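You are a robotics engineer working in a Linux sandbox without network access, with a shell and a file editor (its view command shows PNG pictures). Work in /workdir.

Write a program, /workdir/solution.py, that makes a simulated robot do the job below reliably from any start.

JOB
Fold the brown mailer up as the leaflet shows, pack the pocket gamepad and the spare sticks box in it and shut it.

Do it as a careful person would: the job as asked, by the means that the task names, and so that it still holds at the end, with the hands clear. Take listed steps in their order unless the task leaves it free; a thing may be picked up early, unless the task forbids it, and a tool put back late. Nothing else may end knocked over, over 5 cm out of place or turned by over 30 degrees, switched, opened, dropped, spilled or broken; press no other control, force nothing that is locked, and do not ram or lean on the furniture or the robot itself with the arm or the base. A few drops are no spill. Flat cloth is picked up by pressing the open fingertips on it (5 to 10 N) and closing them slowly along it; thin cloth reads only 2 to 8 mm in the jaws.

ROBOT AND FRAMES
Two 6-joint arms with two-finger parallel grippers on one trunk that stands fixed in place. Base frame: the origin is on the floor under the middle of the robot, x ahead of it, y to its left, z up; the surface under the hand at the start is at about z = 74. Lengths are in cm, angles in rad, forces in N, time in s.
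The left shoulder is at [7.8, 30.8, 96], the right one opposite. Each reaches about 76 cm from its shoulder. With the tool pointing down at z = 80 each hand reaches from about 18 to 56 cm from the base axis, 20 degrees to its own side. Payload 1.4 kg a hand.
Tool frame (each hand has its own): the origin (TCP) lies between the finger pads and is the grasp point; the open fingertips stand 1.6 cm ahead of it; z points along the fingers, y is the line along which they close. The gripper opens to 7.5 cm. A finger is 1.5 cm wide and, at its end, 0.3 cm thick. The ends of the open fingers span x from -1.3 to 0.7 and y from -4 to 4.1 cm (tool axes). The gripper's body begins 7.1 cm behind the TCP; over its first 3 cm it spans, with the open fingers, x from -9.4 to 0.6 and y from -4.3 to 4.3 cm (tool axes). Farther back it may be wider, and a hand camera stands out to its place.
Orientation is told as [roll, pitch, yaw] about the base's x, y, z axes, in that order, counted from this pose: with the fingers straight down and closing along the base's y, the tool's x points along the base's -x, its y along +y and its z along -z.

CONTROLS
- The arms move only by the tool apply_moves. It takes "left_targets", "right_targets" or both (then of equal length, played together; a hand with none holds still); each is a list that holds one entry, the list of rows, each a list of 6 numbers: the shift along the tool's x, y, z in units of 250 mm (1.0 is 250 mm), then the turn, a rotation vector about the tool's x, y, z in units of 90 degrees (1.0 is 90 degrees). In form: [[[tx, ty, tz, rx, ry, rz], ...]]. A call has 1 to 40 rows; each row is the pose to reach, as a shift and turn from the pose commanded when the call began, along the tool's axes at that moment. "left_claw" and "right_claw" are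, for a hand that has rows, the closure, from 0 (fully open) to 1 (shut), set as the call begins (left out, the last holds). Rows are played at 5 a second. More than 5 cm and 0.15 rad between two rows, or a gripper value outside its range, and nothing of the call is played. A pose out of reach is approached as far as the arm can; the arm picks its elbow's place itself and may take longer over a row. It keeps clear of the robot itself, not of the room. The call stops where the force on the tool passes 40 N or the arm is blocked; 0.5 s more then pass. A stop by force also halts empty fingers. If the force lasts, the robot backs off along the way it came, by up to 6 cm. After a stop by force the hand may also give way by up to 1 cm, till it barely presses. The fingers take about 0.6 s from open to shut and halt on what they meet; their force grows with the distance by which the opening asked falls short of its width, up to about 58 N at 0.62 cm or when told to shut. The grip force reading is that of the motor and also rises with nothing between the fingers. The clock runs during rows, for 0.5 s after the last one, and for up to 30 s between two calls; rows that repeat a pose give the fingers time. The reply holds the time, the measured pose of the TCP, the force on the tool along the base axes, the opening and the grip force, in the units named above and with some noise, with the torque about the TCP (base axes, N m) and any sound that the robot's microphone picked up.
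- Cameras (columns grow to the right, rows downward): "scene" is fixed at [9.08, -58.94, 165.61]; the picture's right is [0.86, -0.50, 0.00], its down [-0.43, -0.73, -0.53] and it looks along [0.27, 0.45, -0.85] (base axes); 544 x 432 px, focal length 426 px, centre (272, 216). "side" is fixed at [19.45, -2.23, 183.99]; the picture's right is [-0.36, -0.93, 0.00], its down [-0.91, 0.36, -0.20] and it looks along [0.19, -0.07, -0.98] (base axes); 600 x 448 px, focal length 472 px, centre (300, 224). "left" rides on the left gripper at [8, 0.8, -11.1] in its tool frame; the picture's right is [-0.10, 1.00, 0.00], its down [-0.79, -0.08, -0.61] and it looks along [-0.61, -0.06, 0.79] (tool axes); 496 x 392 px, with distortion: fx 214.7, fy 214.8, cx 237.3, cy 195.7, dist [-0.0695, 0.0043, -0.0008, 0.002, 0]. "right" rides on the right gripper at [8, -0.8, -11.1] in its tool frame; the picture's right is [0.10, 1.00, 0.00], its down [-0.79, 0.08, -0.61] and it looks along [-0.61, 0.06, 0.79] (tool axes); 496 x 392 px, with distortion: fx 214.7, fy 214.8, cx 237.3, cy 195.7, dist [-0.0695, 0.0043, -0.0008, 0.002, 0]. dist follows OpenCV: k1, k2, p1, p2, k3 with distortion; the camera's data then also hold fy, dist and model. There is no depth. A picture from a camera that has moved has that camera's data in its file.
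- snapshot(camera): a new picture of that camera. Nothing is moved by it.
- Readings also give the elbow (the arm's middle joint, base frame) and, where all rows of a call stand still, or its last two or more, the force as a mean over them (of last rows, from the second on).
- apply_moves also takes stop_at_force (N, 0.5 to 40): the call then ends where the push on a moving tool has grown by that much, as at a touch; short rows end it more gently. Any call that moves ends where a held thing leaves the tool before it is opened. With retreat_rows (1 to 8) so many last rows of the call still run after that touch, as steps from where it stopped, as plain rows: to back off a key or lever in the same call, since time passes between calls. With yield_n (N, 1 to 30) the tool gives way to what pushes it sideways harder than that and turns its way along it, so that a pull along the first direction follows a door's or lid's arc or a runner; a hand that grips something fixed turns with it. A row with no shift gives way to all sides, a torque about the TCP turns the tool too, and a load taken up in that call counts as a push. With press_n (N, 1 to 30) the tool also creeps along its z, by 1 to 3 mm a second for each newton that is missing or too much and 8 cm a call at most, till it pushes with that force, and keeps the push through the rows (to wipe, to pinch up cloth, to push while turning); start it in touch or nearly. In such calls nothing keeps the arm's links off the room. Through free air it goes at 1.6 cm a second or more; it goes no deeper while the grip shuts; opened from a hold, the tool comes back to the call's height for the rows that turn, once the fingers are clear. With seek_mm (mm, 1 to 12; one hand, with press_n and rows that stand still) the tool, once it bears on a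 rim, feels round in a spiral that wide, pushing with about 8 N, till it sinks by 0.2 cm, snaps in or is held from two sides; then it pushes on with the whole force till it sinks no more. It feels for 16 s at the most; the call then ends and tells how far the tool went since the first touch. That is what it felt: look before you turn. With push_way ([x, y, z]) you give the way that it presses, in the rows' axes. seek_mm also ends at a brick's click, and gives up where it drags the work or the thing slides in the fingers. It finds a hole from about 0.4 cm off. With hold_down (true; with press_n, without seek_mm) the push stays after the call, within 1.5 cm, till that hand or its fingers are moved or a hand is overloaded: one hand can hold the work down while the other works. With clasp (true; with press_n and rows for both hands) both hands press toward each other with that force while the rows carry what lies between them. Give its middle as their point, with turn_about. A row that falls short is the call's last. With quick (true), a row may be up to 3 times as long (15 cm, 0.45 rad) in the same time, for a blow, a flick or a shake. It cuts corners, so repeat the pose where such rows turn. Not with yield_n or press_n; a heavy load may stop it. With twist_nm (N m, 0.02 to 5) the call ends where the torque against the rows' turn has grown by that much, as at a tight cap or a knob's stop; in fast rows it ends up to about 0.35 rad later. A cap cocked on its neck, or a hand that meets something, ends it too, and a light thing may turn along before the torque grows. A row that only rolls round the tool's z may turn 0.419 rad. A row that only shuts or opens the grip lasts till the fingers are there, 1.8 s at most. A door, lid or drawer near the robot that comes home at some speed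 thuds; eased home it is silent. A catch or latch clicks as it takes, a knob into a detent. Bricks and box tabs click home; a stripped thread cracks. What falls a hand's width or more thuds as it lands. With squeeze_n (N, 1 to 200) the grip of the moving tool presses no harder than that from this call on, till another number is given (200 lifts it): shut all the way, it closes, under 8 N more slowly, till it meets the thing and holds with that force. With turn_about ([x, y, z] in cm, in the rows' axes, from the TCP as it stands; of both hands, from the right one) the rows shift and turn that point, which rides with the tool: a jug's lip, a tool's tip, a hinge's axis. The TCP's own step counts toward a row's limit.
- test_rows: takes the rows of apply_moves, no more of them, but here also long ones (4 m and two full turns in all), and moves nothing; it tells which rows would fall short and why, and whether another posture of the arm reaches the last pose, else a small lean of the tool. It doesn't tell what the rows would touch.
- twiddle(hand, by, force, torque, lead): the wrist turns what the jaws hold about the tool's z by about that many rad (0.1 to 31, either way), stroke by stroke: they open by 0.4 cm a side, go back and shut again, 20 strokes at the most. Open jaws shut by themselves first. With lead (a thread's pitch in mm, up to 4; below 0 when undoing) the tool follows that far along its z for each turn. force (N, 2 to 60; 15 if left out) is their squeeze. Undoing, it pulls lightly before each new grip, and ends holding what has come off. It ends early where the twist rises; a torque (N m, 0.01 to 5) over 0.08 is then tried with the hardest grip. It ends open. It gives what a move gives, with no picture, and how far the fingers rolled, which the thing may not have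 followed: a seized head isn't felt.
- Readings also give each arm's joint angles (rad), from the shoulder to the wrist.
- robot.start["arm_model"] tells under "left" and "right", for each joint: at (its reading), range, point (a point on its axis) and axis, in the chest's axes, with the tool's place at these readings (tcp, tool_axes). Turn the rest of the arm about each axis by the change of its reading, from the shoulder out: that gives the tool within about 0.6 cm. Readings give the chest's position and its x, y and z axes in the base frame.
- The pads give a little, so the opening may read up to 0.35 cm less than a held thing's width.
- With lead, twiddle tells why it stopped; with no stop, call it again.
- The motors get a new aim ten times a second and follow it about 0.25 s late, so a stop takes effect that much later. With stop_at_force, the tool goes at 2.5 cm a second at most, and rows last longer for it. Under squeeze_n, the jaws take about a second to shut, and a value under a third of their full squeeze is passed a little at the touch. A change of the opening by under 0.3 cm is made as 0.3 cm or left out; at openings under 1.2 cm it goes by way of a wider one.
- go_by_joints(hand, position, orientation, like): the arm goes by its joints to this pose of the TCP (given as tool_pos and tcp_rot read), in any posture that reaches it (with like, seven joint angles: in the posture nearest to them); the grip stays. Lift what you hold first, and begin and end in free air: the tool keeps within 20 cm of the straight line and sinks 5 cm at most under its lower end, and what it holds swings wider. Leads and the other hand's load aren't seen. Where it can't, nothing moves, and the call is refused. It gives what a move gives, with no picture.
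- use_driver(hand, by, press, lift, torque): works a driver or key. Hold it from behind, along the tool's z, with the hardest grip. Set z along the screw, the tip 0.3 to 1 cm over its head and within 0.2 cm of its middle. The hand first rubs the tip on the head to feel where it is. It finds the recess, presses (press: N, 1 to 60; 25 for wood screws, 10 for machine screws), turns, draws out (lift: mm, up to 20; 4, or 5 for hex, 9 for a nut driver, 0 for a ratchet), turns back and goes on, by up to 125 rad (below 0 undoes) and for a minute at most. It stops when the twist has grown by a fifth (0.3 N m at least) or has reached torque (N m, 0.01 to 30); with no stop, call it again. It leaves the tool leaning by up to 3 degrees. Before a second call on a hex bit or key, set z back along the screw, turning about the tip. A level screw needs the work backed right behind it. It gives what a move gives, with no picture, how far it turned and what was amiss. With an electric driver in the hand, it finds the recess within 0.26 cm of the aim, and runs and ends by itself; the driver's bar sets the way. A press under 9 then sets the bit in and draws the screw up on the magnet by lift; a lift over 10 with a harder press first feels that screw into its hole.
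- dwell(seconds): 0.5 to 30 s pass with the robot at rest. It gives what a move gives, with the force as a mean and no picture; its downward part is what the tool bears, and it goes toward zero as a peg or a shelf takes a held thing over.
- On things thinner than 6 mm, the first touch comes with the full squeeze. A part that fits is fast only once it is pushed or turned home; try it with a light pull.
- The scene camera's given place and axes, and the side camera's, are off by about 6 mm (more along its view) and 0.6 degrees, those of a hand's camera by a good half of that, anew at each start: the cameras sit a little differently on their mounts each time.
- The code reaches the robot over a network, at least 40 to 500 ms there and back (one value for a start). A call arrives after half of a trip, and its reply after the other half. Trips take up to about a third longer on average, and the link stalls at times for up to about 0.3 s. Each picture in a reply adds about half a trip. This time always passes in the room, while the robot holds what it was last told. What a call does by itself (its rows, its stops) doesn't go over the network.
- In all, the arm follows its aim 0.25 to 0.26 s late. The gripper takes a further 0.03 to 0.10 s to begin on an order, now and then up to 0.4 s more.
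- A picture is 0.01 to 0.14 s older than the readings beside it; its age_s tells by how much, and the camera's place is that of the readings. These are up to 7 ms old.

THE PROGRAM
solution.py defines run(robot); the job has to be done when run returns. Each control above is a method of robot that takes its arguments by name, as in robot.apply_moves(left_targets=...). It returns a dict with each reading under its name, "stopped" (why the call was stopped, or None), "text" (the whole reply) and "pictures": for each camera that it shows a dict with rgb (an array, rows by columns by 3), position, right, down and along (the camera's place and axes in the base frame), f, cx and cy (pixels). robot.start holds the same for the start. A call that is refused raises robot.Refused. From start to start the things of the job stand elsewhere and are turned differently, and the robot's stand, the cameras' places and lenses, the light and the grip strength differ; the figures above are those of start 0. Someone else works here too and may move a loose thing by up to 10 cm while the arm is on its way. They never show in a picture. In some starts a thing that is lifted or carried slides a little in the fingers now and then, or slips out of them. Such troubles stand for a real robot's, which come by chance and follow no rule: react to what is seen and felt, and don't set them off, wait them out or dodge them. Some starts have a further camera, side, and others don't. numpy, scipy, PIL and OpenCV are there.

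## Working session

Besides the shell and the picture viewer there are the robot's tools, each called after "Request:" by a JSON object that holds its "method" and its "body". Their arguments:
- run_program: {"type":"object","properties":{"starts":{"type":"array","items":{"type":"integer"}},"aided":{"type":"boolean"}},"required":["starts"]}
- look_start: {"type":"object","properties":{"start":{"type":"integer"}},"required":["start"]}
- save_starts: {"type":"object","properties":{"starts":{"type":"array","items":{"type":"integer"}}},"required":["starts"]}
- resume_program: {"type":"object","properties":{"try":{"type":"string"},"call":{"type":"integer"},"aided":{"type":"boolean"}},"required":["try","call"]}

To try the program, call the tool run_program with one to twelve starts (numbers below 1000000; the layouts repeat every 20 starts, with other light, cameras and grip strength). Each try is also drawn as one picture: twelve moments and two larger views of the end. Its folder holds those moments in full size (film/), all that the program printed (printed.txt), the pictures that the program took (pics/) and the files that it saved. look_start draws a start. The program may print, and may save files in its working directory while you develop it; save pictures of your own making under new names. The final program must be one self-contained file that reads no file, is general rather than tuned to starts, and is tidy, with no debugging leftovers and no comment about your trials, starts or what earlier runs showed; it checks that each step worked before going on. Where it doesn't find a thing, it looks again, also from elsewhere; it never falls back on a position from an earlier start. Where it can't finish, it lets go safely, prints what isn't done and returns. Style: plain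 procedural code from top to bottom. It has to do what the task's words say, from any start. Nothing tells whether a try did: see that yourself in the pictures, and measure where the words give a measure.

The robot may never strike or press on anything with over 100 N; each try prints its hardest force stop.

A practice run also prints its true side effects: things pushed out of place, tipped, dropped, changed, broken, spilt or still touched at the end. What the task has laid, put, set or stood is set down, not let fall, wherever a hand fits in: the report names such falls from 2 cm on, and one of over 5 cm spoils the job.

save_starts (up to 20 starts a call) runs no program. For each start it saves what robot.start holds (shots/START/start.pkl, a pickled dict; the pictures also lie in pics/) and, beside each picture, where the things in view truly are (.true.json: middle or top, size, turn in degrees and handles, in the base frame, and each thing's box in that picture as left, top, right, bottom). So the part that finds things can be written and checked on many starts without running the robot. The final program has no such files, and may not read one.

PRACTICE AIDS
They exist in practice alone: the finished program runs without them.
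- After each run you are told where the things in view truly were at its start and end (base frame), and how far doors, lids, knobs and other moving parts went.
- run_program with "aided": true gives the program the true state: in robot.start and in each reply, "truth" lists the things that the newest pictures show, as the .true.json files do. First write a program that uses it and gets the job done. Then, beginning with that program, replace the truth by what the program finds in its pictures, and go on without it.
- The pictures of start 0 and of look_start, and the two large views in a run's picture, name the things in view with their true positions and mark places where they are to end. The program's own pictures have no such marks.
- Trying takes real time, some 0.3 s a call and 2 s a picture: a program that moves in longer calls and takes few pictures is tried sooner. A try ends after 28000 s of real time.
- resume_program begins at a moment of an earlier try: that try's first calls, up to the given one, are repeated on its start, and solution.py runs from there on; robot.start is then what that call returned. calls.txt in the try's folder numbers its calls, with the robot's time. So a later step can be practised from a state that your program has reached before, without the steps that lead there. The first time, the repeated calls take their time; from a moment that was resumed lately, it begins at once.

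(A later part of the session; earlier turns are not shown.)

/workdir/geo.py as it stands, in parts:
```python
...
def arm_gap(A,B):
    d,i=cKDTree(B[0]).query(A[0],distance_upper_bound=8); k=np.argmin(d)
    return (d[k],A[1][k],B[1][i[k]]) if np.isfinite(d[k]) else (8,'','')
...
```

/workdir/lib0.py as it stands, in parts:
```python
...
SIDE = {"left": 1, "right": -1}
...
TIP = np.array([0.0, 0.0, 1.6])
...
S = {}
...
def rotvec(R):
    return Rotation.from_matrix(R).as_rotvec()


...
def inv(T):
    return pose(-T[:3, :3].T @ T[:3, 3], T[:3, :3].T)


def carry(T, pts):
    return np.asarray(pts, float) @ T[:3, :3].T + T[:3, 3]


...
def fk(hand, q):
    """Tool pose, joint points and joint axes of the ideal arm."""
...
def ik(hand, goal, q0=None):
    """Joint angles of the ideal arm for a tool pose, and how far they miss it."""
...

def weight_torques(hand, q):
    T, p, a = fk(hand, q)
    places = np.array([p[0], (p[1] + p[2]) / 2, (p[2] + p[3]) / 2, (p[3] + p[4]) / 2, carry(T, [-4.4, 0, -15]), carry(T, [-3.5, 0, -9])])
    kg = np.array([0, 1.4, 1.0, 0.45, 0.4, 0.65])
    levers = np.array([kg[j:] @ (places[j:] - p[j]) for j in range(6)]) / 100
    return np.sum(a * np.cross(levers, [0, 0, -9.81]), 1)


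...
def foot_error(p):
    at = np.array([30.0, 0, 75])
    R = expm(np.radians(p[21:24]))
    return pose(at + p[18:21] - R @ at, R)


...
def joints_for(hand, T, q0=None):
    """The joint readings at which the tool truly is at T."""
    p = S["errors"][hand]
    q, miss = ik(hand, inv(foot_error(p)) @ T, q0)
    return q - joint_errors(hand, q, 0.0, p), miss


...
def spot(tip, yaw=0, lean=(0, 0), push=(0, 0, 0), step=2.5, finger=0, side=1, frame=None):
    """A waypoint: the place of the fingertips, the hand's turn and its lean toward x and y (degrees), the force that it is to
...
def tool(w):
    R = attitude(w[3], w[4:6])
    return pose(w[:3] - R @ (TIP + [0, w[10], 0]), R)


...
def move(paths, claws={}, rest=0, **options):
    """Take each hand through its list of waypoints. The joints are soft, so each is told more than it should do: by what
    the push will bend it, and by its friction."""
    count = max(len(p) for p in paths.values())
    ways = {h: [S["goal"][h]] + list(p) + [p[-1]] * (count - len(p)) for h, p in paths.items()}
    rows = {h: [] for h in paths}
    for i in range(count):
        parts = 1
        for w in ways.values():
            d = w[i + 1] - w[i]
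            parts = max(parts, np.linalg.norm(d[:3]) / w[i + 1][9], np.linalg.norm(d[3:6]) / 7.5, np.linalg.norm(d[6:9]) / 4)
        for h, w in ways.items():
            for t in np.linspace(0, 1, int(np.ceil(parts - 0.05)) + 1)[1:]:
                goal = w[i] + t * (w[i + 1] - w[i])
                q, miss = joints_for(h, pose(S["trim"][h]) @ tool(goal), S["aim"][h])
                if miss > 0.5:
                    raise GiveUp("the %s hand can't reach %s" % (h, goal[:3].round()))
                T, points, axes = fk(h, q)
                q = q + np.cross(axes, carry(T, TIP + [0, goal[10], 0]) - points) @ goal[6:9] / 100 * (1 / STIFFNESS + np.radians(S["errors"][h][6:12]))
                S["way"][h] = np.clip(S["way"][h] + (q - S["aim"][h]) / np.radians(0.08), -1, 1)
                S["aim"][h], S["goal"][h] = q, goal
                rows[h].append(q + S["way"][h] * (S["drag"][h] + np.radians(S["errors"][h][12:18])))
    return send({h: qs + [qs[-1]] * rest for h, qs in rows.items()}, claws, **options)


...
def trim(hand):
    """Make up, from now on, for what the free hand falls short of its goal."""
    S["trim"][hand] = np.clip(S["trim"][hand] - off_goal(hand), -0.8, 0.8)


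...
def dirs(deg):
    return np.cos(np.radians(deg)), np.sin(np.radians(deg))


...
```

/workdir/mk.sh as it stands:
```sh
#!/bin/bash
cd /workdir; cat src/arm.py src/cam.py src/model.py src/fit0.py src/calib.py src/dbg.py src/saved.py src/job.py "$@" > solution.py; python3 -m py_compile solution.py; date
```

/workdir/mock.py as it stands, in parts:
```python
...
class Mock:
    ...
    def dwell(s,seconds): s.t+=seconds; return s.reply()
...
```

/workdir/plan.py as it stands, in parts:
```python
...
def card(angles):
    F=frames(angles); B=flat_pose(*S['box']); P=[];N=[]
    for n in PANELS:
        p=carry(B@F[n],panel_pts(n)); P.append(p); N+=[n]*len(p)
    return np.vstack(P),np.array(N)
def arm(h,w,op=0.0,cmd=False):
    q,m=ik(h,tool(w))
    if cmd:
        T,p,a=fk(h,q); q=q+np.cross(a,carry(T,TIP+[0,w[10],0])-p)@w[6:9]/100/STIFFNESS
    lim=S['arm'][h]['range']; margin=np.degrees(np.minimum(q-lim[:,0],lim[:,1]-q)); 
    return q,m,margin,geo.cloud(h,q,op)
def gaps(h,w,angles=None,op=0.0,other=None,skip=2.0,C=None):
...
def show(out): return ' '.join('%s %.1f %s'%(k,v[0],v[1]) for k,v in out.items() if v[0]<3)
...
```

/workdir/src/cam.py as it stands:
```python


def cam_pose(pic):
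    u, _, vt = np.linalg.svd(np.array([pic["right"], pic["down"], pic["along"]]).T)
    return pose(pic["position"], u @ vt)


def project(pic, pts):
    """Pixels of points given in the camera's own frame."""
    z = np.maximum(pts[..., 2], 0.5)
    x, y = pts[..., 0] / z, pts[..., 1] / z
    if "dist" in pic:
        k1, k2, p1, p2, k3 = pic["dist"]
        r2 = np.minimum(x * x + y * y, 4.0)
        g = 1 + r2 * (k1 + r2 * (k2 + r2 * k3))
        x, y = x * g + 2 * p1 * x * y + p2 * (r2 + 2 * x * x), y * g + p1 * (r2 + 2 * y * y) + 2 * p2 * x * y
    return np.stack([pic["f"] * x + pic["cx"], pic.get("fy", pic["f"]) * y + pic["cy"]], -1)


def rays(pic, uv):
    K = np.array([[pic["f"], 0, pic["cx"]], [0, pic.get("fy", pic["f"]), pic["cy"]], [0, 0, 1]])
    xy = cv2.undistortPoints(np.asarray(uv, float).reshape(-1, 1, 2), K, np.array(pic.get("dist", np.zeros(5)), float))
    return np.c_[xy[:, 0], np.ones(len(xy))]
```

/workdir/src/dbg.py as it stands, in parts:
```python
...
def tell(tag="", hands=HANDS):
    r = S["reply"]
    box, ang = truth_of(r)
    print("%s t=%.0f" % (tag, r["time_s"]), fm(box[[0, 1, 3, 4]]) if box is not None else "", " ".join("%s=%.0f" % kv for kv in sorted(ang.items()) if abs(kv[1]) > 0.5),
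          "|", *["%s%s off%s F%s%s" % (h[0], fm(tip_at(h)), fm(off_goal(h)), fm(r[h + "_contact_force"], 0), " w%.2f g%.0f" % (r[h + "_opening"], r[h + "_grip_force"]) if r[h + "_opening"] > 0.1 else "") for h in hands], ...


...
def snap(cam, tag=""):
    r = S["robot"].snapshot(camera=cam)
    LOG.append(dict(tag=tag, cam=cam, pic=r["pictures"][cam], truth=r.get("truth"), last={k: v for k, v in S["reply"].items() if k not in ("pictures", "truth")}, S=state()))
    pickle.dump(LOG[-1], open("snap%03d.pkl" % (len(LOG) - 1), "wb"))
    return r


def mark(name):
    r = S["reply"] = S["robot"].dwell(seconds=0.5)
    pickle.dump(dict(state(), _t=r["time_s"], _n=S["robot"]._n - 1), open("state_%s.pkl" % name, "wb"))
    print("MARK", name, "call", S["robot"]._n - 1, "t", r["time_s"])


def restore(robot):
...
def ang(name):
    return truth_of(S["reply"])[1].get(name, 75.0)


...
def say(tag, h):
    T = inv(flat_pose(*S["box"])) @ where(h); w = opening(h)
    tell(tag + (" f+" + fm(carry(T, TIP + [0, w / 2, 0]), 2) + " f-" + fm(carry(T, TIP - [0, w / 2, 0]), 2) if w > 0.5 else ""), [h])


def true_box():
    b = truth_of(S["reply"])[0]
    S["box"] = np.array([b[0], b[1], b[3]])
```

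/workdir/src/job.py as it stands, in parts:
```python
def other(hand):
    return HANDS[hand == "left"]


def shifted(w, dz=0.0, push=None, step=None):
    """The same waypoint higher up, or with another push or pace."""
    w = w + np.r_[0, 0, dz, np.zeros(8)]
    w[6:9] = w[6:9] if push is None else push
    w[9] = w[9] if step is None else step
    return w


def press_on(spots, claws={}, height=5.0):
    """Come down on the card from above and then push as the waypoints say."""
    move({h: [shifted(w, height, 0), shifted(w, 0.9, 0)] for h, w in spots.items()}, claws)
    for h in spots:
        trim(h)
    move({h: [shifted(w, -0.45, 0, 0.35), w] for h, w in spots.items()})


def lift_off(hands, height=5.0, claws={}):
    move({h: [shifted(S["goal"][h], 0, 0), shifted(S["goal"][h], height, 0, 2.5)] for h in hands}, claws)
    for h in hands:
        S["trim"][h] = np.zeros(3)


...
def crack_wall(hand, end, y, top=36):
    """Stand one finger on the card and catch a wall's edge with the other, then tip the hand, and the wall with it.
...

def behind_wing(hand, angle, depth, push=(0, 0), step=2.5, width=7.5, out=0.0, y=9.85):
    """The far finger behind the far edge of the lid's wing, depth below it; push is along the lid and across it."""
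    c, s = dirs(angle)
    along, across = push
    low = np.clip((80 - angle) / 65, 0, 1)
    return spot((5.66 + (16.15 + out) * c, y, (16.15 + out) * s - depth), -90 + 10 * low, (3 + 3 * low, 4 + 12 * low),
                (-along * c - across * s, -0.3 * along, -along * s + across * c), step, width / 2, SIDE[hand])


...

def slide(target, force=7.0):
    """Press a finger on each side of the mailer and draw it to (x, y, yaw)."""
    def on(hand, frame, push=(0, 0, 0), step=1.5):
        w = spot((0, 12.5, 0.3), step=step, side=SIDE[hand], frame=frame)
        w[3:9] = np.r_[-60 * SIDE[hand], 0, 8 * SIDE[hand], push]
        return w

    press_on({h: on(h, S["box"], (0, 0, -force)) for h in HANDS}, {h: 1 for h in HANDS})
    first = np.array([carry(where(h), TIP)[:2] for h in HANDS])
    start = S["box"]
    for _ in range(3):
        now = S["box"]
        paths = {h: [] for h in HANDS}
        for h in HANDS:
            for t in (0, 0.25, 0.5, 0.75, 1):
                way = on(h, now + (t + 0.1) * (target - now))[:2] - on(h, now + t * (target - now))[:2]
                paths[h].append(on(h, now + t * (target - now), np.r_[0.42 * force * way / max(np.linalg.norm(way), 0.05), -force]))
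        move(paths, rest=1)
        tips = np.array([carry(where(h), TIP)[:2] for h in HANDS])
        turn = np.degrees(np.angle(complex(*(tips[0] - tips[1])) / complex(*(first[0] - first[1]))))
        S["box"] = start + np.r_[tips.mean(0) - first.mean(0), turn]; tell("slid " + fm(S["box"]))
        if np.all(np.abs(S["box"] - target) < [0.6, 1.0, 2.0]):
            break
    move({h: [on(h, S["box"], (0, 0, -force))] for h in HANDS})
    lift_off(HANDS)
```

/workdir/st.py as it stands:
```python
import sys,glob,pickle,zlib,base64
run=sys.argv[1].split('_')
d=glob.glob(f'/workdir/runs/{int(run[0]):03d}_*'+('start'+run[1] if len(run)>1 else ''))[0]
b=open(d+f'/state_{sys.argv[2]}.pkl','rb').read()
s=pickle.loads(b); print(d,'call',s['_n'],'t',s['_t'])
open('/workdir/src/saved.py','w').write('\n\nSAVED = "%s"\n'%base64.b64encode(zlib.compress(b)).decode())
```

```bash
cd /workdir; python3 - <<'E'
s=open('src/job.py').read()
a=s.index('def behind_wing'); b=s.index('def slide')
new='''def behind_flap(angle, length, depth, along=0.0, torque=0.0):
    """For a fingertip that pushes a flap up from behind, depth below its edge: its way out from the crease and its height,
    and the same two parts of its push. along is the push toward the crease that keeps the edge on the finger."""
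    c, s = dirs(angle)
    if angle <= 90:
        out, up = length * c + 0.45, length * s + 0.15 - depth
    else:
        out, up = (length - depth) * c + 0.35 * s, (length - depth) * s + 0.15 - 0.15 * c
    across = torque / (length - depth * (angle > 70))
    return out, max(up, 0.35), -along * c - across * s, -along * s + across * c


def behind_wing(hand, angle, along=0.0, torque=0.0, clear=0.0, step=2.5):
    out, up, push_out, push_up = behind_flap(angle, 16.4, 1.9, along, torque)
    far = np.clip(S["box"][0] + out - 42, 0, 12) * np.clip((angle - 15) / 25, 0, 1)
    return spot((5.66 + out + clear, 9.75, up), np.interp(angle, [10, 100, 170], [80, 65, 50]),
                (np.interp(angle, [10, 100], [3, 8]) - 1.6 * far, 3), (push_out, 0, push_up), step, side=SIDE[hand])


def sweep_lid(hand, start, top, hold):
    at = lambda *a, **k: behind_wing(hand, *a, **k)
    move({hand: [shifted(at(start, clear=1.3), 7), shifted(at(start, clear=1.3), 2.5)]}, {hand: 1})
    trim(hand); say("over", hand)
    move({hand: [at(start, clear=1.3, step=1.0), at(start, step=0.6)]}); say("down", hand)
    along = lambda a: np.interp(a, [20, 45, 60, 90], [3.5, 2.2, 1.5, 0])
    move({hand: [at(start, along(start)), at(start + 5, along(start), 20, step=0.6), at(start + 12, along(start + 12), 20, step=1.2)]}); say("begun", hand)
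    for part in np.array_split(np.linspace(start + 12, top, int((top - start) / 9))[1:], 3):
        move({hand: [at(a, along(a), 20) for a in part]}); say("%d" % part[-1], hand)
    S["reply"] = S["robot"].dwell(seconds=hold); say("held", hand)
    rest = 0.6 * top - 12
    move({hand: [at(a, 0, 20 * (a - rest) / (top - rest)) for a in np.linspace(top, rest, 8)[1:]] + [at(rest, clear=1.0), shifted(at(rest, clear=1.0), 5)]}); say("free", hand)
    S["trim"][hand] = np.zeros(3)


def raise_lid(hand):
    holder = other(hand)
    press_on({holder: spot((-1, 8.8, 0.3), -94, (-6, 40), (0, 0, -14), side=SIDE[holder])}, {holder: 1})
    sweep_lid(hand, 9, 100, 1)
    lift_off([holder])


def crease_back(hand):
    holder = other(hand)
    press_on({holder: spot((0, 18, 0.3), -90, (0, 38), (0, 0, -18), side=SIDE[holder])}, {holder: 0})
    sweep_lid(hand, 44, 172, 10)
    lift_off([holder])


'''
open('src/job.py','w').write(s[:a]+new+s[b:])
E
cat > src/e11.py <<'E'


def look(tag):
    snap("scene"); S["reply"] = S["robot"].dwell(seconds=0.5); tell(tag)


def run(robot):
    restore(robot)
    raise_lid("right")
    move({"right": [spot((8, 20, 18), 0, side=-1), spot((0, 18, 8), -60, side=-1)]})
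    look("up")
    mark("up")
    if ang("back") < 35:
        return
    true_box()
    slide(np.array([36.5, -1, 0]))
    look("slid"); true_box()
    move({"left": [spot((0, 20, 10), -60)]})
    mark("slid")
    print(crack_wall("right", -1, 5, 42))
    move({"right": [spot((-2, 18, 14), -60, side=-1), spot((8, 20, 20), 30, side=-1)]}, {"right": 1})
    look("front"); true_box()
    mark("front")
    crease_back("right")
    look("end")
    mark("back")
E
python3 st.py 33 cracked; ./mk.sh src/e11.py; python3 mock.py
```

```text
/workdir/runs/033_start12 call 17 t 78.7
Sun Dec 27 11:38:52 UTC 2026
Traceback (most recent call last):
  File "/workdir/mock.py", line 40, in <module>
    with contextlib.redirect_stdout(buf): P.run(m)
                                          ~~~~~^^^
  File "/workdir/solution.py", line 717, in run
    raise_lid("right")
    ~~~~~~~~~^^^^^^^^^
  File "/workdir/solution.py", line 673, in raise_lid
    sweep_lid(hand, 9, 100, 1)
    ~~~~~~~~~^^^^^^^^^^^^^^^^^
  File "/workdir/solution.py", line 657, in sweep_lid
    move({hand: [shifted(at(start, clear=1.3), 7), shifted(at(start, clear=1.3), 2.5)]}, {hand: 1})
    ~~~~^^^^^^^^^^^^^^^^^^^^^^^^^^^^^^^^^^^^^^^^^^^^^^^^^^^^^^^^^^^^^^^^^^^^^^^^^^^^^^^^^^^^^^^^^^^
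  File "/workdir/solution.py", line 246, in move
    raise GiveUp("the %s hand can't reach %s" % (h, goal[:3].round()))
solution.GiveUp: the right hand can't reach [ 53. -12.  82.]
```

```bash
cd /workdir; python3 - <<'E'
s=open('src/e11.py').read()
s=s.replace('''    raise_lid("right")
''','''    move({"right": [spot((6, 16, 12), 80, side=-1)]}, {"right": 1})
    raise_lid("right")
''').replace('spot((8, 20, 20), 30, side=-1)','spot((2, 20, 17), 70, side=-1)').replace('spot((8, 20, 18), 0, side=-1)','spot((6, 20, 16), 70, side=-1)')
open('src/e11.py','w').write(s)
E
./mk.sh src/e11.py; python3 mock.py
```

```text
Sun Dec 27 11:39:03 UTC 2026
Traceback (most recent call last):
  File "/workdir/mock.py", line 40, in <module>
    with contextlib.redirect_stdout(buf): P.run(m)
                                          ~~~~~^^^
  File "/workdir/solution.py", line 718, in run
    raise_lid("right")
    ~~~~~~~~~^^^^^^^^^
  File "/workdir/solution.py", line 673, in raise_lid
    sweep_lid(hand, 9, 100, 1)
    ~~~~~~~~~^^^^^^^^^^^^^^^^^
  File "/workdir/solution.py", line 657, in sweep_lid
    move({hand: [shifted(at(start, clear=1.3), 7), shifted(at(start, clear=1.3), 2.5)]}, {hand: 1})
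    ~~~~^^^^^^^^^^^^^^^^^^^^^^^^^^^^^^^^^^^^^^^^^^^^^^^^^^^^^^^^^^^^^^^^^^^^^^^^^^^^^^^^^^^^^^^^^^^
  File "/workdir/solution.py", line 246, in move
    raise GiveUp("the %s hand can't reach %s" % (h, goal[:3].round()))
solution.GiveUp: the right hand can't reach [ 55. -12.  77.]
```

```bash
cd /workdir; python3 - <<'E'
s=open('src/arm.py').read()
a=s.index('def ik('); b=s.index('def weight_torques')
s=s[:a]+'''def ik(hand, goal, q0=None, spare=0.0):
    """Joint angles of the ideal arm for a tool pose, and how far they miss it. spare is kept from each joint's ends. Where
    the pose can't be had, the fingertips get there and the hand leans otherwise, which up to 17 degrees is no miss."""
    low, high = S["arm"][hand]["range"].T + np.radians(spare) * np.array([[1], [-1]])
    if q0 is None:
        w = carry(goal, [-4.4, 0, -16.6]) - S["chest"] - S["arm"][hand]["point"][0]
        q0 = [-SIDE[hand] * np.arctan2(w[1], w[0]), 0.6, 1.7, 0.5, 1.57, 0.0]
    q = np.clip(q0, low, high)
    for _ in range(60):
        T, pts, axes = fk(hand, q)
        tip = carry(T, TIP)
        e = np.r_[carry(goal, TIP) - tip, 4 * rotvec(goal[:3, :3] @ T[:3, :3].T)]
        J = np.vstack([np.cross(axes, tip - pts).T, 4 * axes.T])
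        for _ in range(2):
            d = np.linalg.solve(J.T @ J + 0.3 * np.eye(6), J.T @ e)
            J[:, ((q <= low) & (d < 0)) | ((q >= high) & (d > 0))] = 0
        if np.abs(d).max() < 1e-4:
            break
        q = np.clip(q + d * min(1, 0.4 / np.abs(d).max()), low, high)
    return q, np.linalg.norm(e[:3]) + 3 * max(0, np.linalg.norm(e[3:]) - 1.2)


'''+s[b:]
s=s.replace("q, miss = ik(hand, inv(foot_error(p)) @ T, q0)","q, miss = ik(hand, inv(foot_error(p)) @ T, q0, np.array([3, 3, 3, 11, 7, 7]))")
s=s.replace("""                rows[h].append(q + S["way"][h] * (S["drag"][h] + np.radians(S["errors"][h][12:18])))""",
"""                q = q + S["way"][h] * (S["drag"][h] + np.radians(S["errors"][h][12:18]))
                rows[h].append(np.clip(q, *(S["arm"][h]["range"].T + [[0.01], [-0.01]])))""")
open('src/arm.py','w').write(s)
E
cat src/arm.py src/cam.py src/model.py src/fit0.py src/calib.py > lib0.py; ./mk.sh src/e11.py; python3 mock.py; python3 -c "
import sys; sys.path.insert(0,'/workdir')
from plan import *
print(np.degrees(S['arm']['right']['range']))
for x in (50,52,54,56,58):
  w=spot((x-35,9.75,0.8),80,(3,3),side=-1); q,m=joints_for('right',tool(w)); T=fk('right',q)[0]; print(x,np.degrees(q),m,np.degrees(rotvec(T[:3,:3]@tool(w)[:3,:3].T)))
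"
```

```text
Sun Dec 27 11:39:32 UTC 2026
mock ok: time 107 calls 51
left min [ 0.18  0.17  1.74 -0.34  0.96 -1.31] max [ 0.67  0.73  2.58  0.91  1.62 -0.34]
right min [ 0.11  0.26  0.43  0.36  1.1  -1.11] max [0.93 1.4  2.12 1.41 1.57 1.62]
[[-148.  173.]
 [ -88.  118.]
 [   2.  175.]
 [ -88.   88.]
 [   2.  178.]
 [-118.  118.]]
50 [18.1 59.9 65.1 56.9 86.2 98.1] 7.217315232504541e-06 [-0.  0.  0.]
52 [17.4 65.4 54.2 62.4 86.2 97.3] 5.917012183290402e-06 [ 0. -0. -0.]
54 [16.7 72.8 39.3 69.9 86.3 96.7] 9.168787510736258e-06 [ 0. -0. -0.]
56 [16.1 81.4 22.  77.  86.2 96.4] 0.015947901393171888 [ 0.5 -1.6 -0.4]
58 [15.6 85.2 14.4 77.  86.2 96.8] 0.05863578276430728 [ 1.5 -5.2 -1.3]
```

```bash
cd /workdir; sed -i 's/np.array(\[3, 3, 3, 11, 7, 7\])/np.array([3, 3, 22, 11, 7, 7])/' src/arm.py; cat src/arm.py src/cam.py src/model.py src/fit0.py src/calib.py > lib0.py; ./mk.sh src/e11.py; python3 mock.py
```

```text
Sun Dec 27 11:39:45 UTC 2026
mock ok: time 107 calls 51
left min [ 0.18  0.17  1.74 -0.34  0.96 -1.31] max [ 0.67  0.73  2.58  0.91  1.62 -0.34]
right min [ 0.11  0.26  0.43  0.36  1.1  -1.11] max [0.93 1.4  2.12 1.41 1.57 1.62]
```

Request:
{"method": "resume_program", "body": {"try": "033_start12", "call": 58, "aided": true}}

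```text
start 12: the program ran to its end; ended at 199 s after 52 calls; force stops 0; side effects: none; picture: runs/034_start12/film.png
truly, at the start (base frame, cm): brown mailer middle [32.8, -0.5, 74.1], turned -87.0 degrees; pocket gamepad middle [43.8, 21.8, 74.8], turned -158.0 degrees; brown mailer inside top [33.2, -0.5, 74.3], turned -87.0 degrees; spare sticks box middle [45.4, -32.0, 75.0], turned -119.0 degrees; brown mailer right wall top middle [33.5, -17.0, 74.1], turned to 0.0 degrees (shut 90.0, open 0.0); brown mailer right inner wall middle [33.6, -20.4, 74.1], turned to 0.0 degrees (shut 90.0, open 0.0); brown mailer left wall top middle [32.0, 15.9, 74.1], turned to 0.0 degrees (shut 90.0, open 0.0); brown mailer right outer wall middle [33.3, -13.5, 74.1], turned to -0.0 degrees (shut 90.0, open 0.0); brown mailer left inner wall middle [31.9, 19.4, 74.1], turned to 0.0 degrees (shut 90.0, open 0.0); brown mailer left outer wall middle [32.2, 12.5, 74.1], turned to -0.0 degrees (shut 90.0, open 0.0); brown mailer left back ear middle [40.9, 11.8, 74.1], turned to 0.0 degrees (shut 90.0, open 0.0); brown mailer right back ear middle [41.9, -12.1, 74.1], turned to 0.0 degrees (shut 90.0, open 0.0); brown mailer right front ear middle [24.6, -12.9, 74.1], turned to -0.0 degrees (shut 90.0, open 0.0); brown mailer left front ear middle [23.6, 11.1, 74.1], turned to -0.0 degrees (shut 90.0, open 0.0); brown mailer left lid wing middle [49.8, 11.3, 74.1], turned to 0.0 degrees (shut 90.0, open 0.0); brown mailer right lid wing middle [50.7, -10.8, 74.1], turned to 0.0 degrees (shut 90.0, open 0.0)
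truly, at the end (base frame, cm): brown mailer middle [35.9, -1.2, 74.1], turned -90.0 degrees; pocket gamepad middle [46.9, 22.2, 74.8], turned -156.0 degrees; brown mailer inside top [36.3, -1.2, 74.3], turned -90.0 degrees; spare sticks box middle [45.4, -32.0, 75.0], turned -119.0 degrees; brown mailer left inner wall middle [36.0, 18.7, 74.2], turned to 0.6 degrees (shut 90.0, open 0.0); brown mailer left wall top middle [36.0, 15.3, 74.2], turned to -0.7 degrees (shut 90.0, open 0.0); brown mailer left outer wall middle [35.9, 11.8, 74.2], turned to 0.1 degrees (shut 90.0, open 0.0); brown mailer left back ear middle [41.8, 10.7, 77.2], turned to -1.0 degrees (shut 90.0, open 0.0); brown mailer left lid wing middle [39.5, 9.8, 85.4], turned to 0.0 degrees (shut 90.0, open 0.0); brown mailer right lid wing middle [39.3, -12.3, 85.4], turned to 1.5 degrees (shut 90.0, open 0.0); brown mailer tuck flap middle [35.9, -1.2, 92.9], turned to -1.3 degrees (shut 90.0, open 0.0); brown mailer left front ear middle [27.4, 10.8, 74.9], turned to 1.1 degrees (shut 90.0, open 0.0); brown mailer lid middle [39.5, -1.3, 85.4], turned to 29.1 degrees (shut 90.0, open 0.0); brown mailer right back ear middle [41.6, -13.3, 77.2], turned to -1.0 degrees (shut 90.0, open 0.0); brown mailer back wall middle [41.7, -1.3, 77.3], turned to 86.6 degrees (shut 90.0, open 0.0); brown mailer front wall middle [27.2, -1.2, 74.9], turned to 13.9 degrees (shut 90.0, open 0.0)
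truly, parts that move: brown mailer right wall top turns from 90 (shut) to 0 (open) degrees: 0 at the start, 0 to 0.4 on the way, 0.3 at the end; brown mailer right inner wall turns from 90 (shut) to 0 (open) degrees: 0 at the start, 0 to 0 on the way, -0 at the end; brown mailer left wall top turns from 90 (shut) to 0 (open) degrees: 0 at the start, -0.8 to 0.3 on the way, -0.7 at the end; brown mailer right outer wall turns from 90 (shut) to 0 (open) degrees: -0 at the start, -0.1 to 1.1 on the way, 0 at the end; brown mailer left inner wall turns from 90 (shut) to 0 (open) degrees: 0 at the start, 0 to 0.9 on the way, 0.6 at the end; brown mailer left outer wall turns from 90 (shut) to 0 (open) degrees: -0 at the start, -0.1 to 2.1 on the way, 0.1 at the end; brown mailer left back ear turns from 90 (shut) to 0 (open) degrees: 0 at the start, -11.3 to 0 on the way, -1 at the end; brown mailer right back ear turns from 90 (shut) to 0 (open) degrees: 0 at the start, -11.3 to 11 on the way, -1 at the end
 back=41 frontL=1 frontR=1 wingR=1 | l(-0.2,12.9,0.4) off(-0.8,0.2,0.1) F(-6,0,8) r(-0.2,-12.7,0.3) off(-0.9,-0.3,0.0) F(-7,-1,10)
slid t=133 (35.5,-1.2,0.0,0.0) frontL=1 frontR=1 wingR=1 | l(0.4,12.4,5.3) off(0.4,-0.1,0.0) F(1,1,-1) r(0.4,-12.2,5.5) off(0.4,0.3,0.2) F(0,1,-1)
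MARK slid call 27 t 135.8
down f+(-12.46,-5.44,-0.03) f-(-5.04,-5.41,0.13) t=141 (35.5,-1.2,0.0,0.0) back=41 frontL=1 frontR=1 | r(-6.1,-5.4,0.1) off(-0.0,-0.4,-0.1) F(-1,2,29) w7.42 g0
level 2.6 f+(-12.53,-5.33,-0.08) f-(-5.11,-5.26,0.19) t=142 (35.5,-1.2,0.0,0.0) back=41 frontL=1 frontR=1 | r(-6.2,-5.3,0.2) off(-0.1,-0.3,-0.0) F(4,2,23) w7.42 g0
squeeze f+(-12.33,-5.33,-0.04) f-(-5.05,-5.31,0.22) t=144 (35.5,-1.2,0.0,0.0) back=41 frontL=1 frontR=1 | r(-6.2,-5.3,0.2) off(-0.1,-0.3,0.0) F(-5,-2,22) w7.29 g9
top f+(-10.65,-5.50,4.52) f-(-5.48,-5.53,0.54) t=149 (35.7,-1.2,0.0,0.0) back=41 front=44 frontL=1 frontR=1 | r(-5.2,-5.5,0.3) off(0.2,-0.5,0.1) F(-7,2,21) w6.53 g7
True
front t=160 (35.8,-1.1,0.0,0.0) frontL=1 frontR=1 wingR=1 | l(-0.1,20.0,10.0) off(-0.1,-0.0,0.0) F(0,-1,0) r(2.0,-19.9,16.9) off(-0.0,0.1,-0.1) F(3,1,0)
MARK front call 38 t 161.5
over t=170 (35.9,-1.2,0.0,0.0) back=41 frontL=1 innerL=1 topL=-1 tuck=-1 wingR=1 | r(19.2,-9.7,12.2) off(-0.0,0.0,0.1) F(3,1,0)
down t=172 (35.9,-1.2,0.0,0.0) back=43 frontL=1 innerL=1 topL=-1 tuck=-1 wingR=1 | r(18.3,-9.9,9.4) off(0.4,-0.1,-0.3) F(7,1,1)
begun t=174 (35.9,-1.2,0.0,0.0) back=56 frontL=1 innerL=1 lid=1 topL=-1 tuck=-1 wingR=1 | r(15.2,-9.8,11.6) off(-0.1,-0.0,-0.2) F(-3,-2,-0)
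100 t=176 (35.9,-1.2,0.0,0.0) back=98 frontL=1 innerL=1 lid=5 topL=-1 tuck=-1 wingR=1 | r(3.1,-9.7,14.2) off(-0.2,0.0,-0.2) F(7,2,0)
136 t=177 (35.9,-1.2,0.0,0.0) frontL=1 frontR=1 innerL=1 lid=6 topL=-1 tuck=-1 wingR=1 | r(-4.8,-9.5,10.0) off(-0.2,0.2,-0.3) F(5,2,0)
172 t=179 (35.8,-1.2,0.0,0.0) backL=-5 backR=-5 front=7 frontR=1 innerL=1 lid=54 topL=-1 wingR=11 | r(-7.0,-9.5,2.6) off(1.7,0.2,0.3) F(3,-2,8)
held t=190 (35.8,-1.2,0.0,0.0) backL=-11 backR=-11 front=6 frontR=1 innerL=1 lid=52 topL=-1 wingR=10 | r(-7.2,-9.5,2.5) off(1.4,0.2,0.2) F(3,-1,6)
free t=194 (35.8,-1.2,0.0,0.0) back=87 backL=-1 backR=-1 front=14 frontL=1 innerL=1 lid=29 topL=-1 tuck=-1 wingR=2 | r(6.7,-9.6,19.5) off(-0.0,0.1,-0.2) F(2,1,-0)
end t=198 (35.9,-1.2,0.0,0.0) back=87 backL=-1 backR=-1 front=14 frontL=1 innerL=1 lid=29 topL=-1 tuck=-1 wingR=2 | l(0.4,17.6,5.7) off(0.4,-0.4,0.4) F(-0,0,-2) w7.49 g0 r(6.7,-9.6,19.4) off(-0.0,0.1,-0.2) F(3,1,0)
MARK back call 52 t 199.1
```

```bash
cd /workdir; head -16 runs/034_start12/printed.txt | cut -c1-220; python3 -c "
import cv2,numpy as np,glob
f=sorted(glob.glob('runs/034_start12/film/*'))
ims=[cv2.imread(n)[:,68:572] for n in (f[2],f[6],f[9],f[10],f[11],f[8])]
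cv2.imwrite('t/a.png',np.vstack([np.hstack(ims[:3]),np.hstack(ims[3:])])); print(f)
"
```

```text
over t=92 (31.7,-2.2,0.0,0.0) back=11 lid=-1 | r(23.6,-9.8,3.5) off(0.0,-0.0,0.1) F(-8,-4,-0)
down t=94 (31.7,-2.2,0.0,0.0) back=12 lid=-1 | r(22.7,-9.8,0.6) off(0.4,-0.1,-0.2) F(10,2,-2)
begun t=96 (31.4,-2.3,-2.0,0.0) back=21 lid=2 wingR=2 | r(21.2,-10.4,3.5) off(-0.2,-0.7,-0.6) F(12,-0,0)
47 t=98 (31.3,-2.3,-2.0,1.0) back=40 frontL=1 lid=9 outerL=2 tuck=-2 wingR=2 | r(17.4,-10.2,9.5) off(0.1,-0.5,-0.8) F(8,-0,-1)
73 t=99 (31.3,-2.3,-2.0,1.0) back=67 frontL=1 lid=10 outerL=2 tuck=-2 wingR=2 | r(10.4,-10.0,13.4) off(-0.4,-0.2,-0.6) F(6,1,0)
100 t=101 (31.2,-2.3,-2.0,0.0) back=94 frontL=1 lid=8 outerL=1 tuck=-1 wingR=1 | r(3.3,-9.8,14.1) off(-0.2,-0.0,-0.3) F(3,0,0)
held t=103 (31.2,-2.3,-2.0,0.0) back=95 frontL=1 lid=8 outerL=1 tuck=-1 wingR=1 | r(3.3,-9.7,14.1) off(-0.2,0.0,-0.3) F(4,-0,1)
free t=105 (31.2,-2.3,-2.0,2.0) back=48 frontL=2 lid=1 outerL=2 tuck=-1 wingR=1 | r(18.0,-9.9,14.9) off(-0.1,-0.1,-0.5) F(7,2,1)
up t=115 (31.4,-2.2,-1.0,0.0) back=44 frontL=1 frontR=1 outerL=1 | l(-0.7,8.5,5.8) off(0.3,-0.3,0.5) F(0,-1,-2) r(-0.2,-18.0,8.0) off(-0.2,-0.0,-0.0) F(2,0,-1)
MARK up call 16 t 116.7
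slid (35.1,-1.2,-0.9) t=124 (34.9,-1.3,-1.0,0.0) back=41 frontL=1 frontR=1 wingR=1 | l(-0.2,12.9,0.3) off(-1.4,0.2,0.0) F(-7,-0,9) r(-0.2,-12.8,0.3) off(-1.8,-0.5,0.0) F(-6,-2,9)
slid (35.7,-1.1,-0.3) t=126 (35.4,-1.3,0.0,0.0) back=41 frontL=1 frontR=1 wingR=1 | l(-0.2,12.9,0.3) off(-1.0,0.3,0.0) F(-5,0,8) r(-0.2,-12.7,0.4) off(-1.1,-0.4,0.1) F(-6,-1,8)
slid (35.8,-1.1,-0.3) t=128 (35.5,-1.2,0.0,0.0) back=41 frontL=1 frontR=1 wingR=1 | l(-0.2,12.9,0.4) off(-0.8,0.2,0.1) F(-6,0,8) r(-0.2,-12.7,0.3) off(-0.9,-0.3,0.0) F(-7,-1,10)
slid t=133 (35.5,-1.2,0.0,0.0) frontL=1 frontR=1 wingR=1 | l(0.4,12.4,5.3) off(0.4,-0.1,0.0) F(1,1,-1) r(0.4,-12.2,5.5) off(0.4,0.3,0.2) F(0,1,-1)
MARK slid call 27 t 135.8
down f+(-12.46,-5.44,-0.03) f-(-5.04,-5.41,0.13) t=141 (35.5,-1.2,0.0,0.0) back=41 frontL=1 frontR=1 | r(-6.1,-5.4,0.1) off(-0.0,-0.4,-0.1) F(-1,2,29) w7.42 g0
['runs/034_start12/film/00_42s.png', 'runs/034_start12/film/01_54s.png', 'runs/034_start12/film/02_72s.png', 'runs/034_start12/film/03_84s.png', 'runs/034_start12/film/04_94s.png', 'runs/034_start12/film/05_105s.png', 'runs/034_start12/film/06_122s.png', 'runs/034_start12/film/07_131s.png', 'runs/034_start12/film/08_149s.png', 'runs/034_start12/film/09_159s.png', 'runs/034_start12/film/10_190s.png', 'runs/034_start12/film/11_199s.png']
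```

View /workdir/t/a.png

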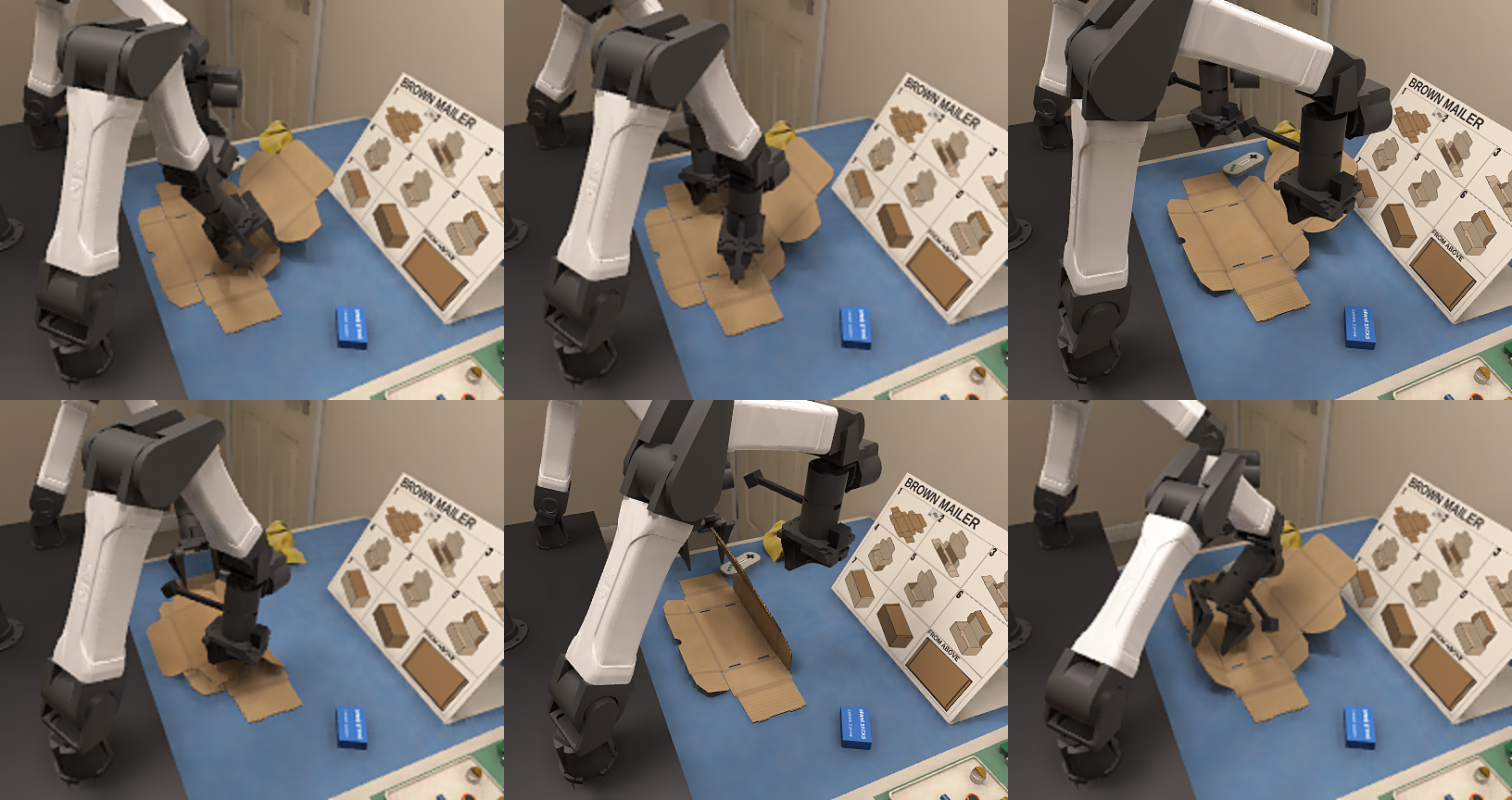

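```bash
cd /workdir; cat > t/p5.py <<'E'
import sys; sys.path.insert(0,'/workdir')
from plan import *
S['box']=np.array([36,0,0.])
def ear(end,phi,r,z,yaw,lean,off,h='left',wall=85):
    c,s=dirs(phi)
    return spot((end*(5.66+z/np.tan(np.radians(wall))-r*s+off*c),9.5+r*c+off*s,z),yaw,lean,side=SIDE[h])
def touch(end,phi,r,z,yaw,lean,angles):
    n=('back' if end>0 else 'front')+'L'; C=card(dict(angles,**{n:phi})); k=C[1]==n
    off=3.5
    for _ in range(12):
        w=ear(end,phi,r,z,yaw,lean,off); A=arm('left',w)[3]
        d,a,b=geo.arm_gap(A,(C[0][k],C[1][k]))
        if d<0.24: break
        off-=max(d-0.2,0.05)*0.8
    o,A,q=gaps('left',w,None,0,None,0,(C[0][~k],C[1][~k]))
    return round(off,2),a,show(o),(w[:3]-[36,0,74]).round(1)
base={'back':86,'lid':3,'front':85}
if __name__=='__main__':
  for yaw,lean in ((70,(-15,35)),(45,(-15,35)),(-90,(-15,55)),(-60,(-20,50))):
    print('back',yaw,lean)
    for phi in (0,30,60,90,115,135):
        print(' ',phi,*touch(1,phi,3.3,3.5,yaw,lean,base))
  for yaw,lean in ((70,(0,15)),(-90,(0,30)),(-60,(0,30))):
    print('front',yaw,lean)
    for phi in (0,30,60,90,115,135):
        print(' ',phi,*touch(-1,phi,3.3,3.5,yaw,lean,dict(base,backL=75)))
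E
python3 t/p5.py
```

```text
back 70 (-15, 35)
  0 1.55 f0+1 card 2.4 f2-1/wingL [ 7.5 12.8  3.5]
  30 0.91 f0+1 card 2.1 f1-1/wingL [ 5.1 12.8  3.5]
  60 0.72 f0+1 card 1.9 plate/wingL [ 3.5 11.8  3.5]
  90 0.66 f0+1 card 1.5 plate/wingL [ 2.7 10.2  3.5]
  115 0.65 f0-1 card 1.0 plate/wingL [2.7 8.7 3.5]
  135 0.52 f0-1 card 0.1 plate/wingL [3.3 7.5 3.5]
back 45 (-15, 35)
  0 1.54 f0+1 card 1.4 f2-1/wingL [ 7.5 12.8  3.5]
  30 0.8 f0+1 card 1.3 plate/wingL [ 5.  12.8  3.5]
  60 0.69 f0+1 card 1.4 plate/wingL [ 3.5 11.7  3.5]
  90 0.67 f0-1 card 0.7 plate/wingL [ 2.7 10.2  3.5]
  115 0.52 f0-1 card 0.0 plate/wingL [2.8 8.6 3.5]
  135 0.41 f0-1 card -0.1 plate/wingL [3.3 7.5 3.5]
back -90 (-15, 55)
  0 1.29 f0-1 table 2.1 caml card 0.0 f2+1/wingL [ 7.3 12.8  3.5]
  30 0.77 f0-1 table 2.1 caml card 1.0 f2+1/wingL [ 5.  12.7  3.5]
  60 0.56 f0-1 table 2.1 caml card 1.5 plate/wingL [ 3.4 11.6  3.5]
  90 0.52 f0-1 table 2.1 caml card 1.8 plate/wingL [ 2.7 10.   3.5]
  115 0.47 f0+1 table 2.1 caml card 1.4 plate/wingL [2.8 8.5 3.5]
  135 0.52 f0+1 table 2.1 caml card 0.8 plate/wingL [3.3 7.5 3.5]
back -60 (-20, 50)
  0 1.78 f0-1 table 2.7 caml card -0.0 f2-1/wingL [ 7.7 12.8  3.5]
  30 0.53 f0-1 table 2.7 caml card -0.0 f2+1/wingL [ 4.8 12.6  3.5]
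  60 0.48 f0-1 table 2.7 caml card 0.0 f2+1/wingL [ 3.3 11.6  3.5]
  90 0.46 f0-1 table 2.7 caml card -0.1 plate/wingL [ 2.7 10.   3.5]
  115 0.48 f0-1 table 2.7 caml card -0.1 plate/wingL [2.8 8.5 3.5]
  135 0.6 f0+1 table 2.7 caml card -0.1 plate/wingL [3.2 7.6 3.5]
front 70 (0, 15)
  0 1.05 f0-1 card 2.8 f0-1/front [-7.  12.8  3.5]
  30 0.77 f0-1 card 2.7 f0-1/front [-5.  12.7  3.5]
  60 0.69 f0-1 card 2.6 f0+1/front [-3.5 11.7  3.5]
  90 0.68 f0-1 card 2.6 f1+1/front [-2.7 10.2  3.5]
  115 0.75 f0+1 card 2.2 f1+1/front [-2.7  8.8  3.5]
  135 0.72 f0+1 card 1.8 f1+1/front [-3.1  7.7  3.5]
front -90 (0, 30)
  0 0.87 f0+1 card 2.4 f0+1/front [-6.8 12.8  3.5]
  30 0.9 f0+1 card 2.5 f0-1/front [-5.1 12.8  3.5]
  60 0.98 f0+1 card 2.7 f1-1/front [-3.6 12.   3.5]
  90 0.93 f0+1 card 2.6 j6/tuck [-2.7 10.4  3.5]
  115 0.89 f0-1 card 1.6 j6/tuck [-2.6  8.9  3.5]
  135 0.69 f0-1 card 1.5 j6/tuck [-3.1  7.7  3.5]
front -60 (0, 30)
  0 1.59 f0+1 card 2.5 f0-1/front [-7.6 12.8  3.5]
  30 1.46 f0+1  [-5.6 13.1  3.5]
  60 1.11 f0+1 card 1.8 plate/wingL [-3.7 12.1  3.5]
  90 0.79 f0-1 card 0.8 plate/wingL [-2.7 10.3  3.5]
  115 0.6 f0-1 card 0.3 j6/tuck [-2.7  8.6  3.5]
  135 0.43 f0-1 card -0.0 j6/tuck [-3.3  7.5  3.5]
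```

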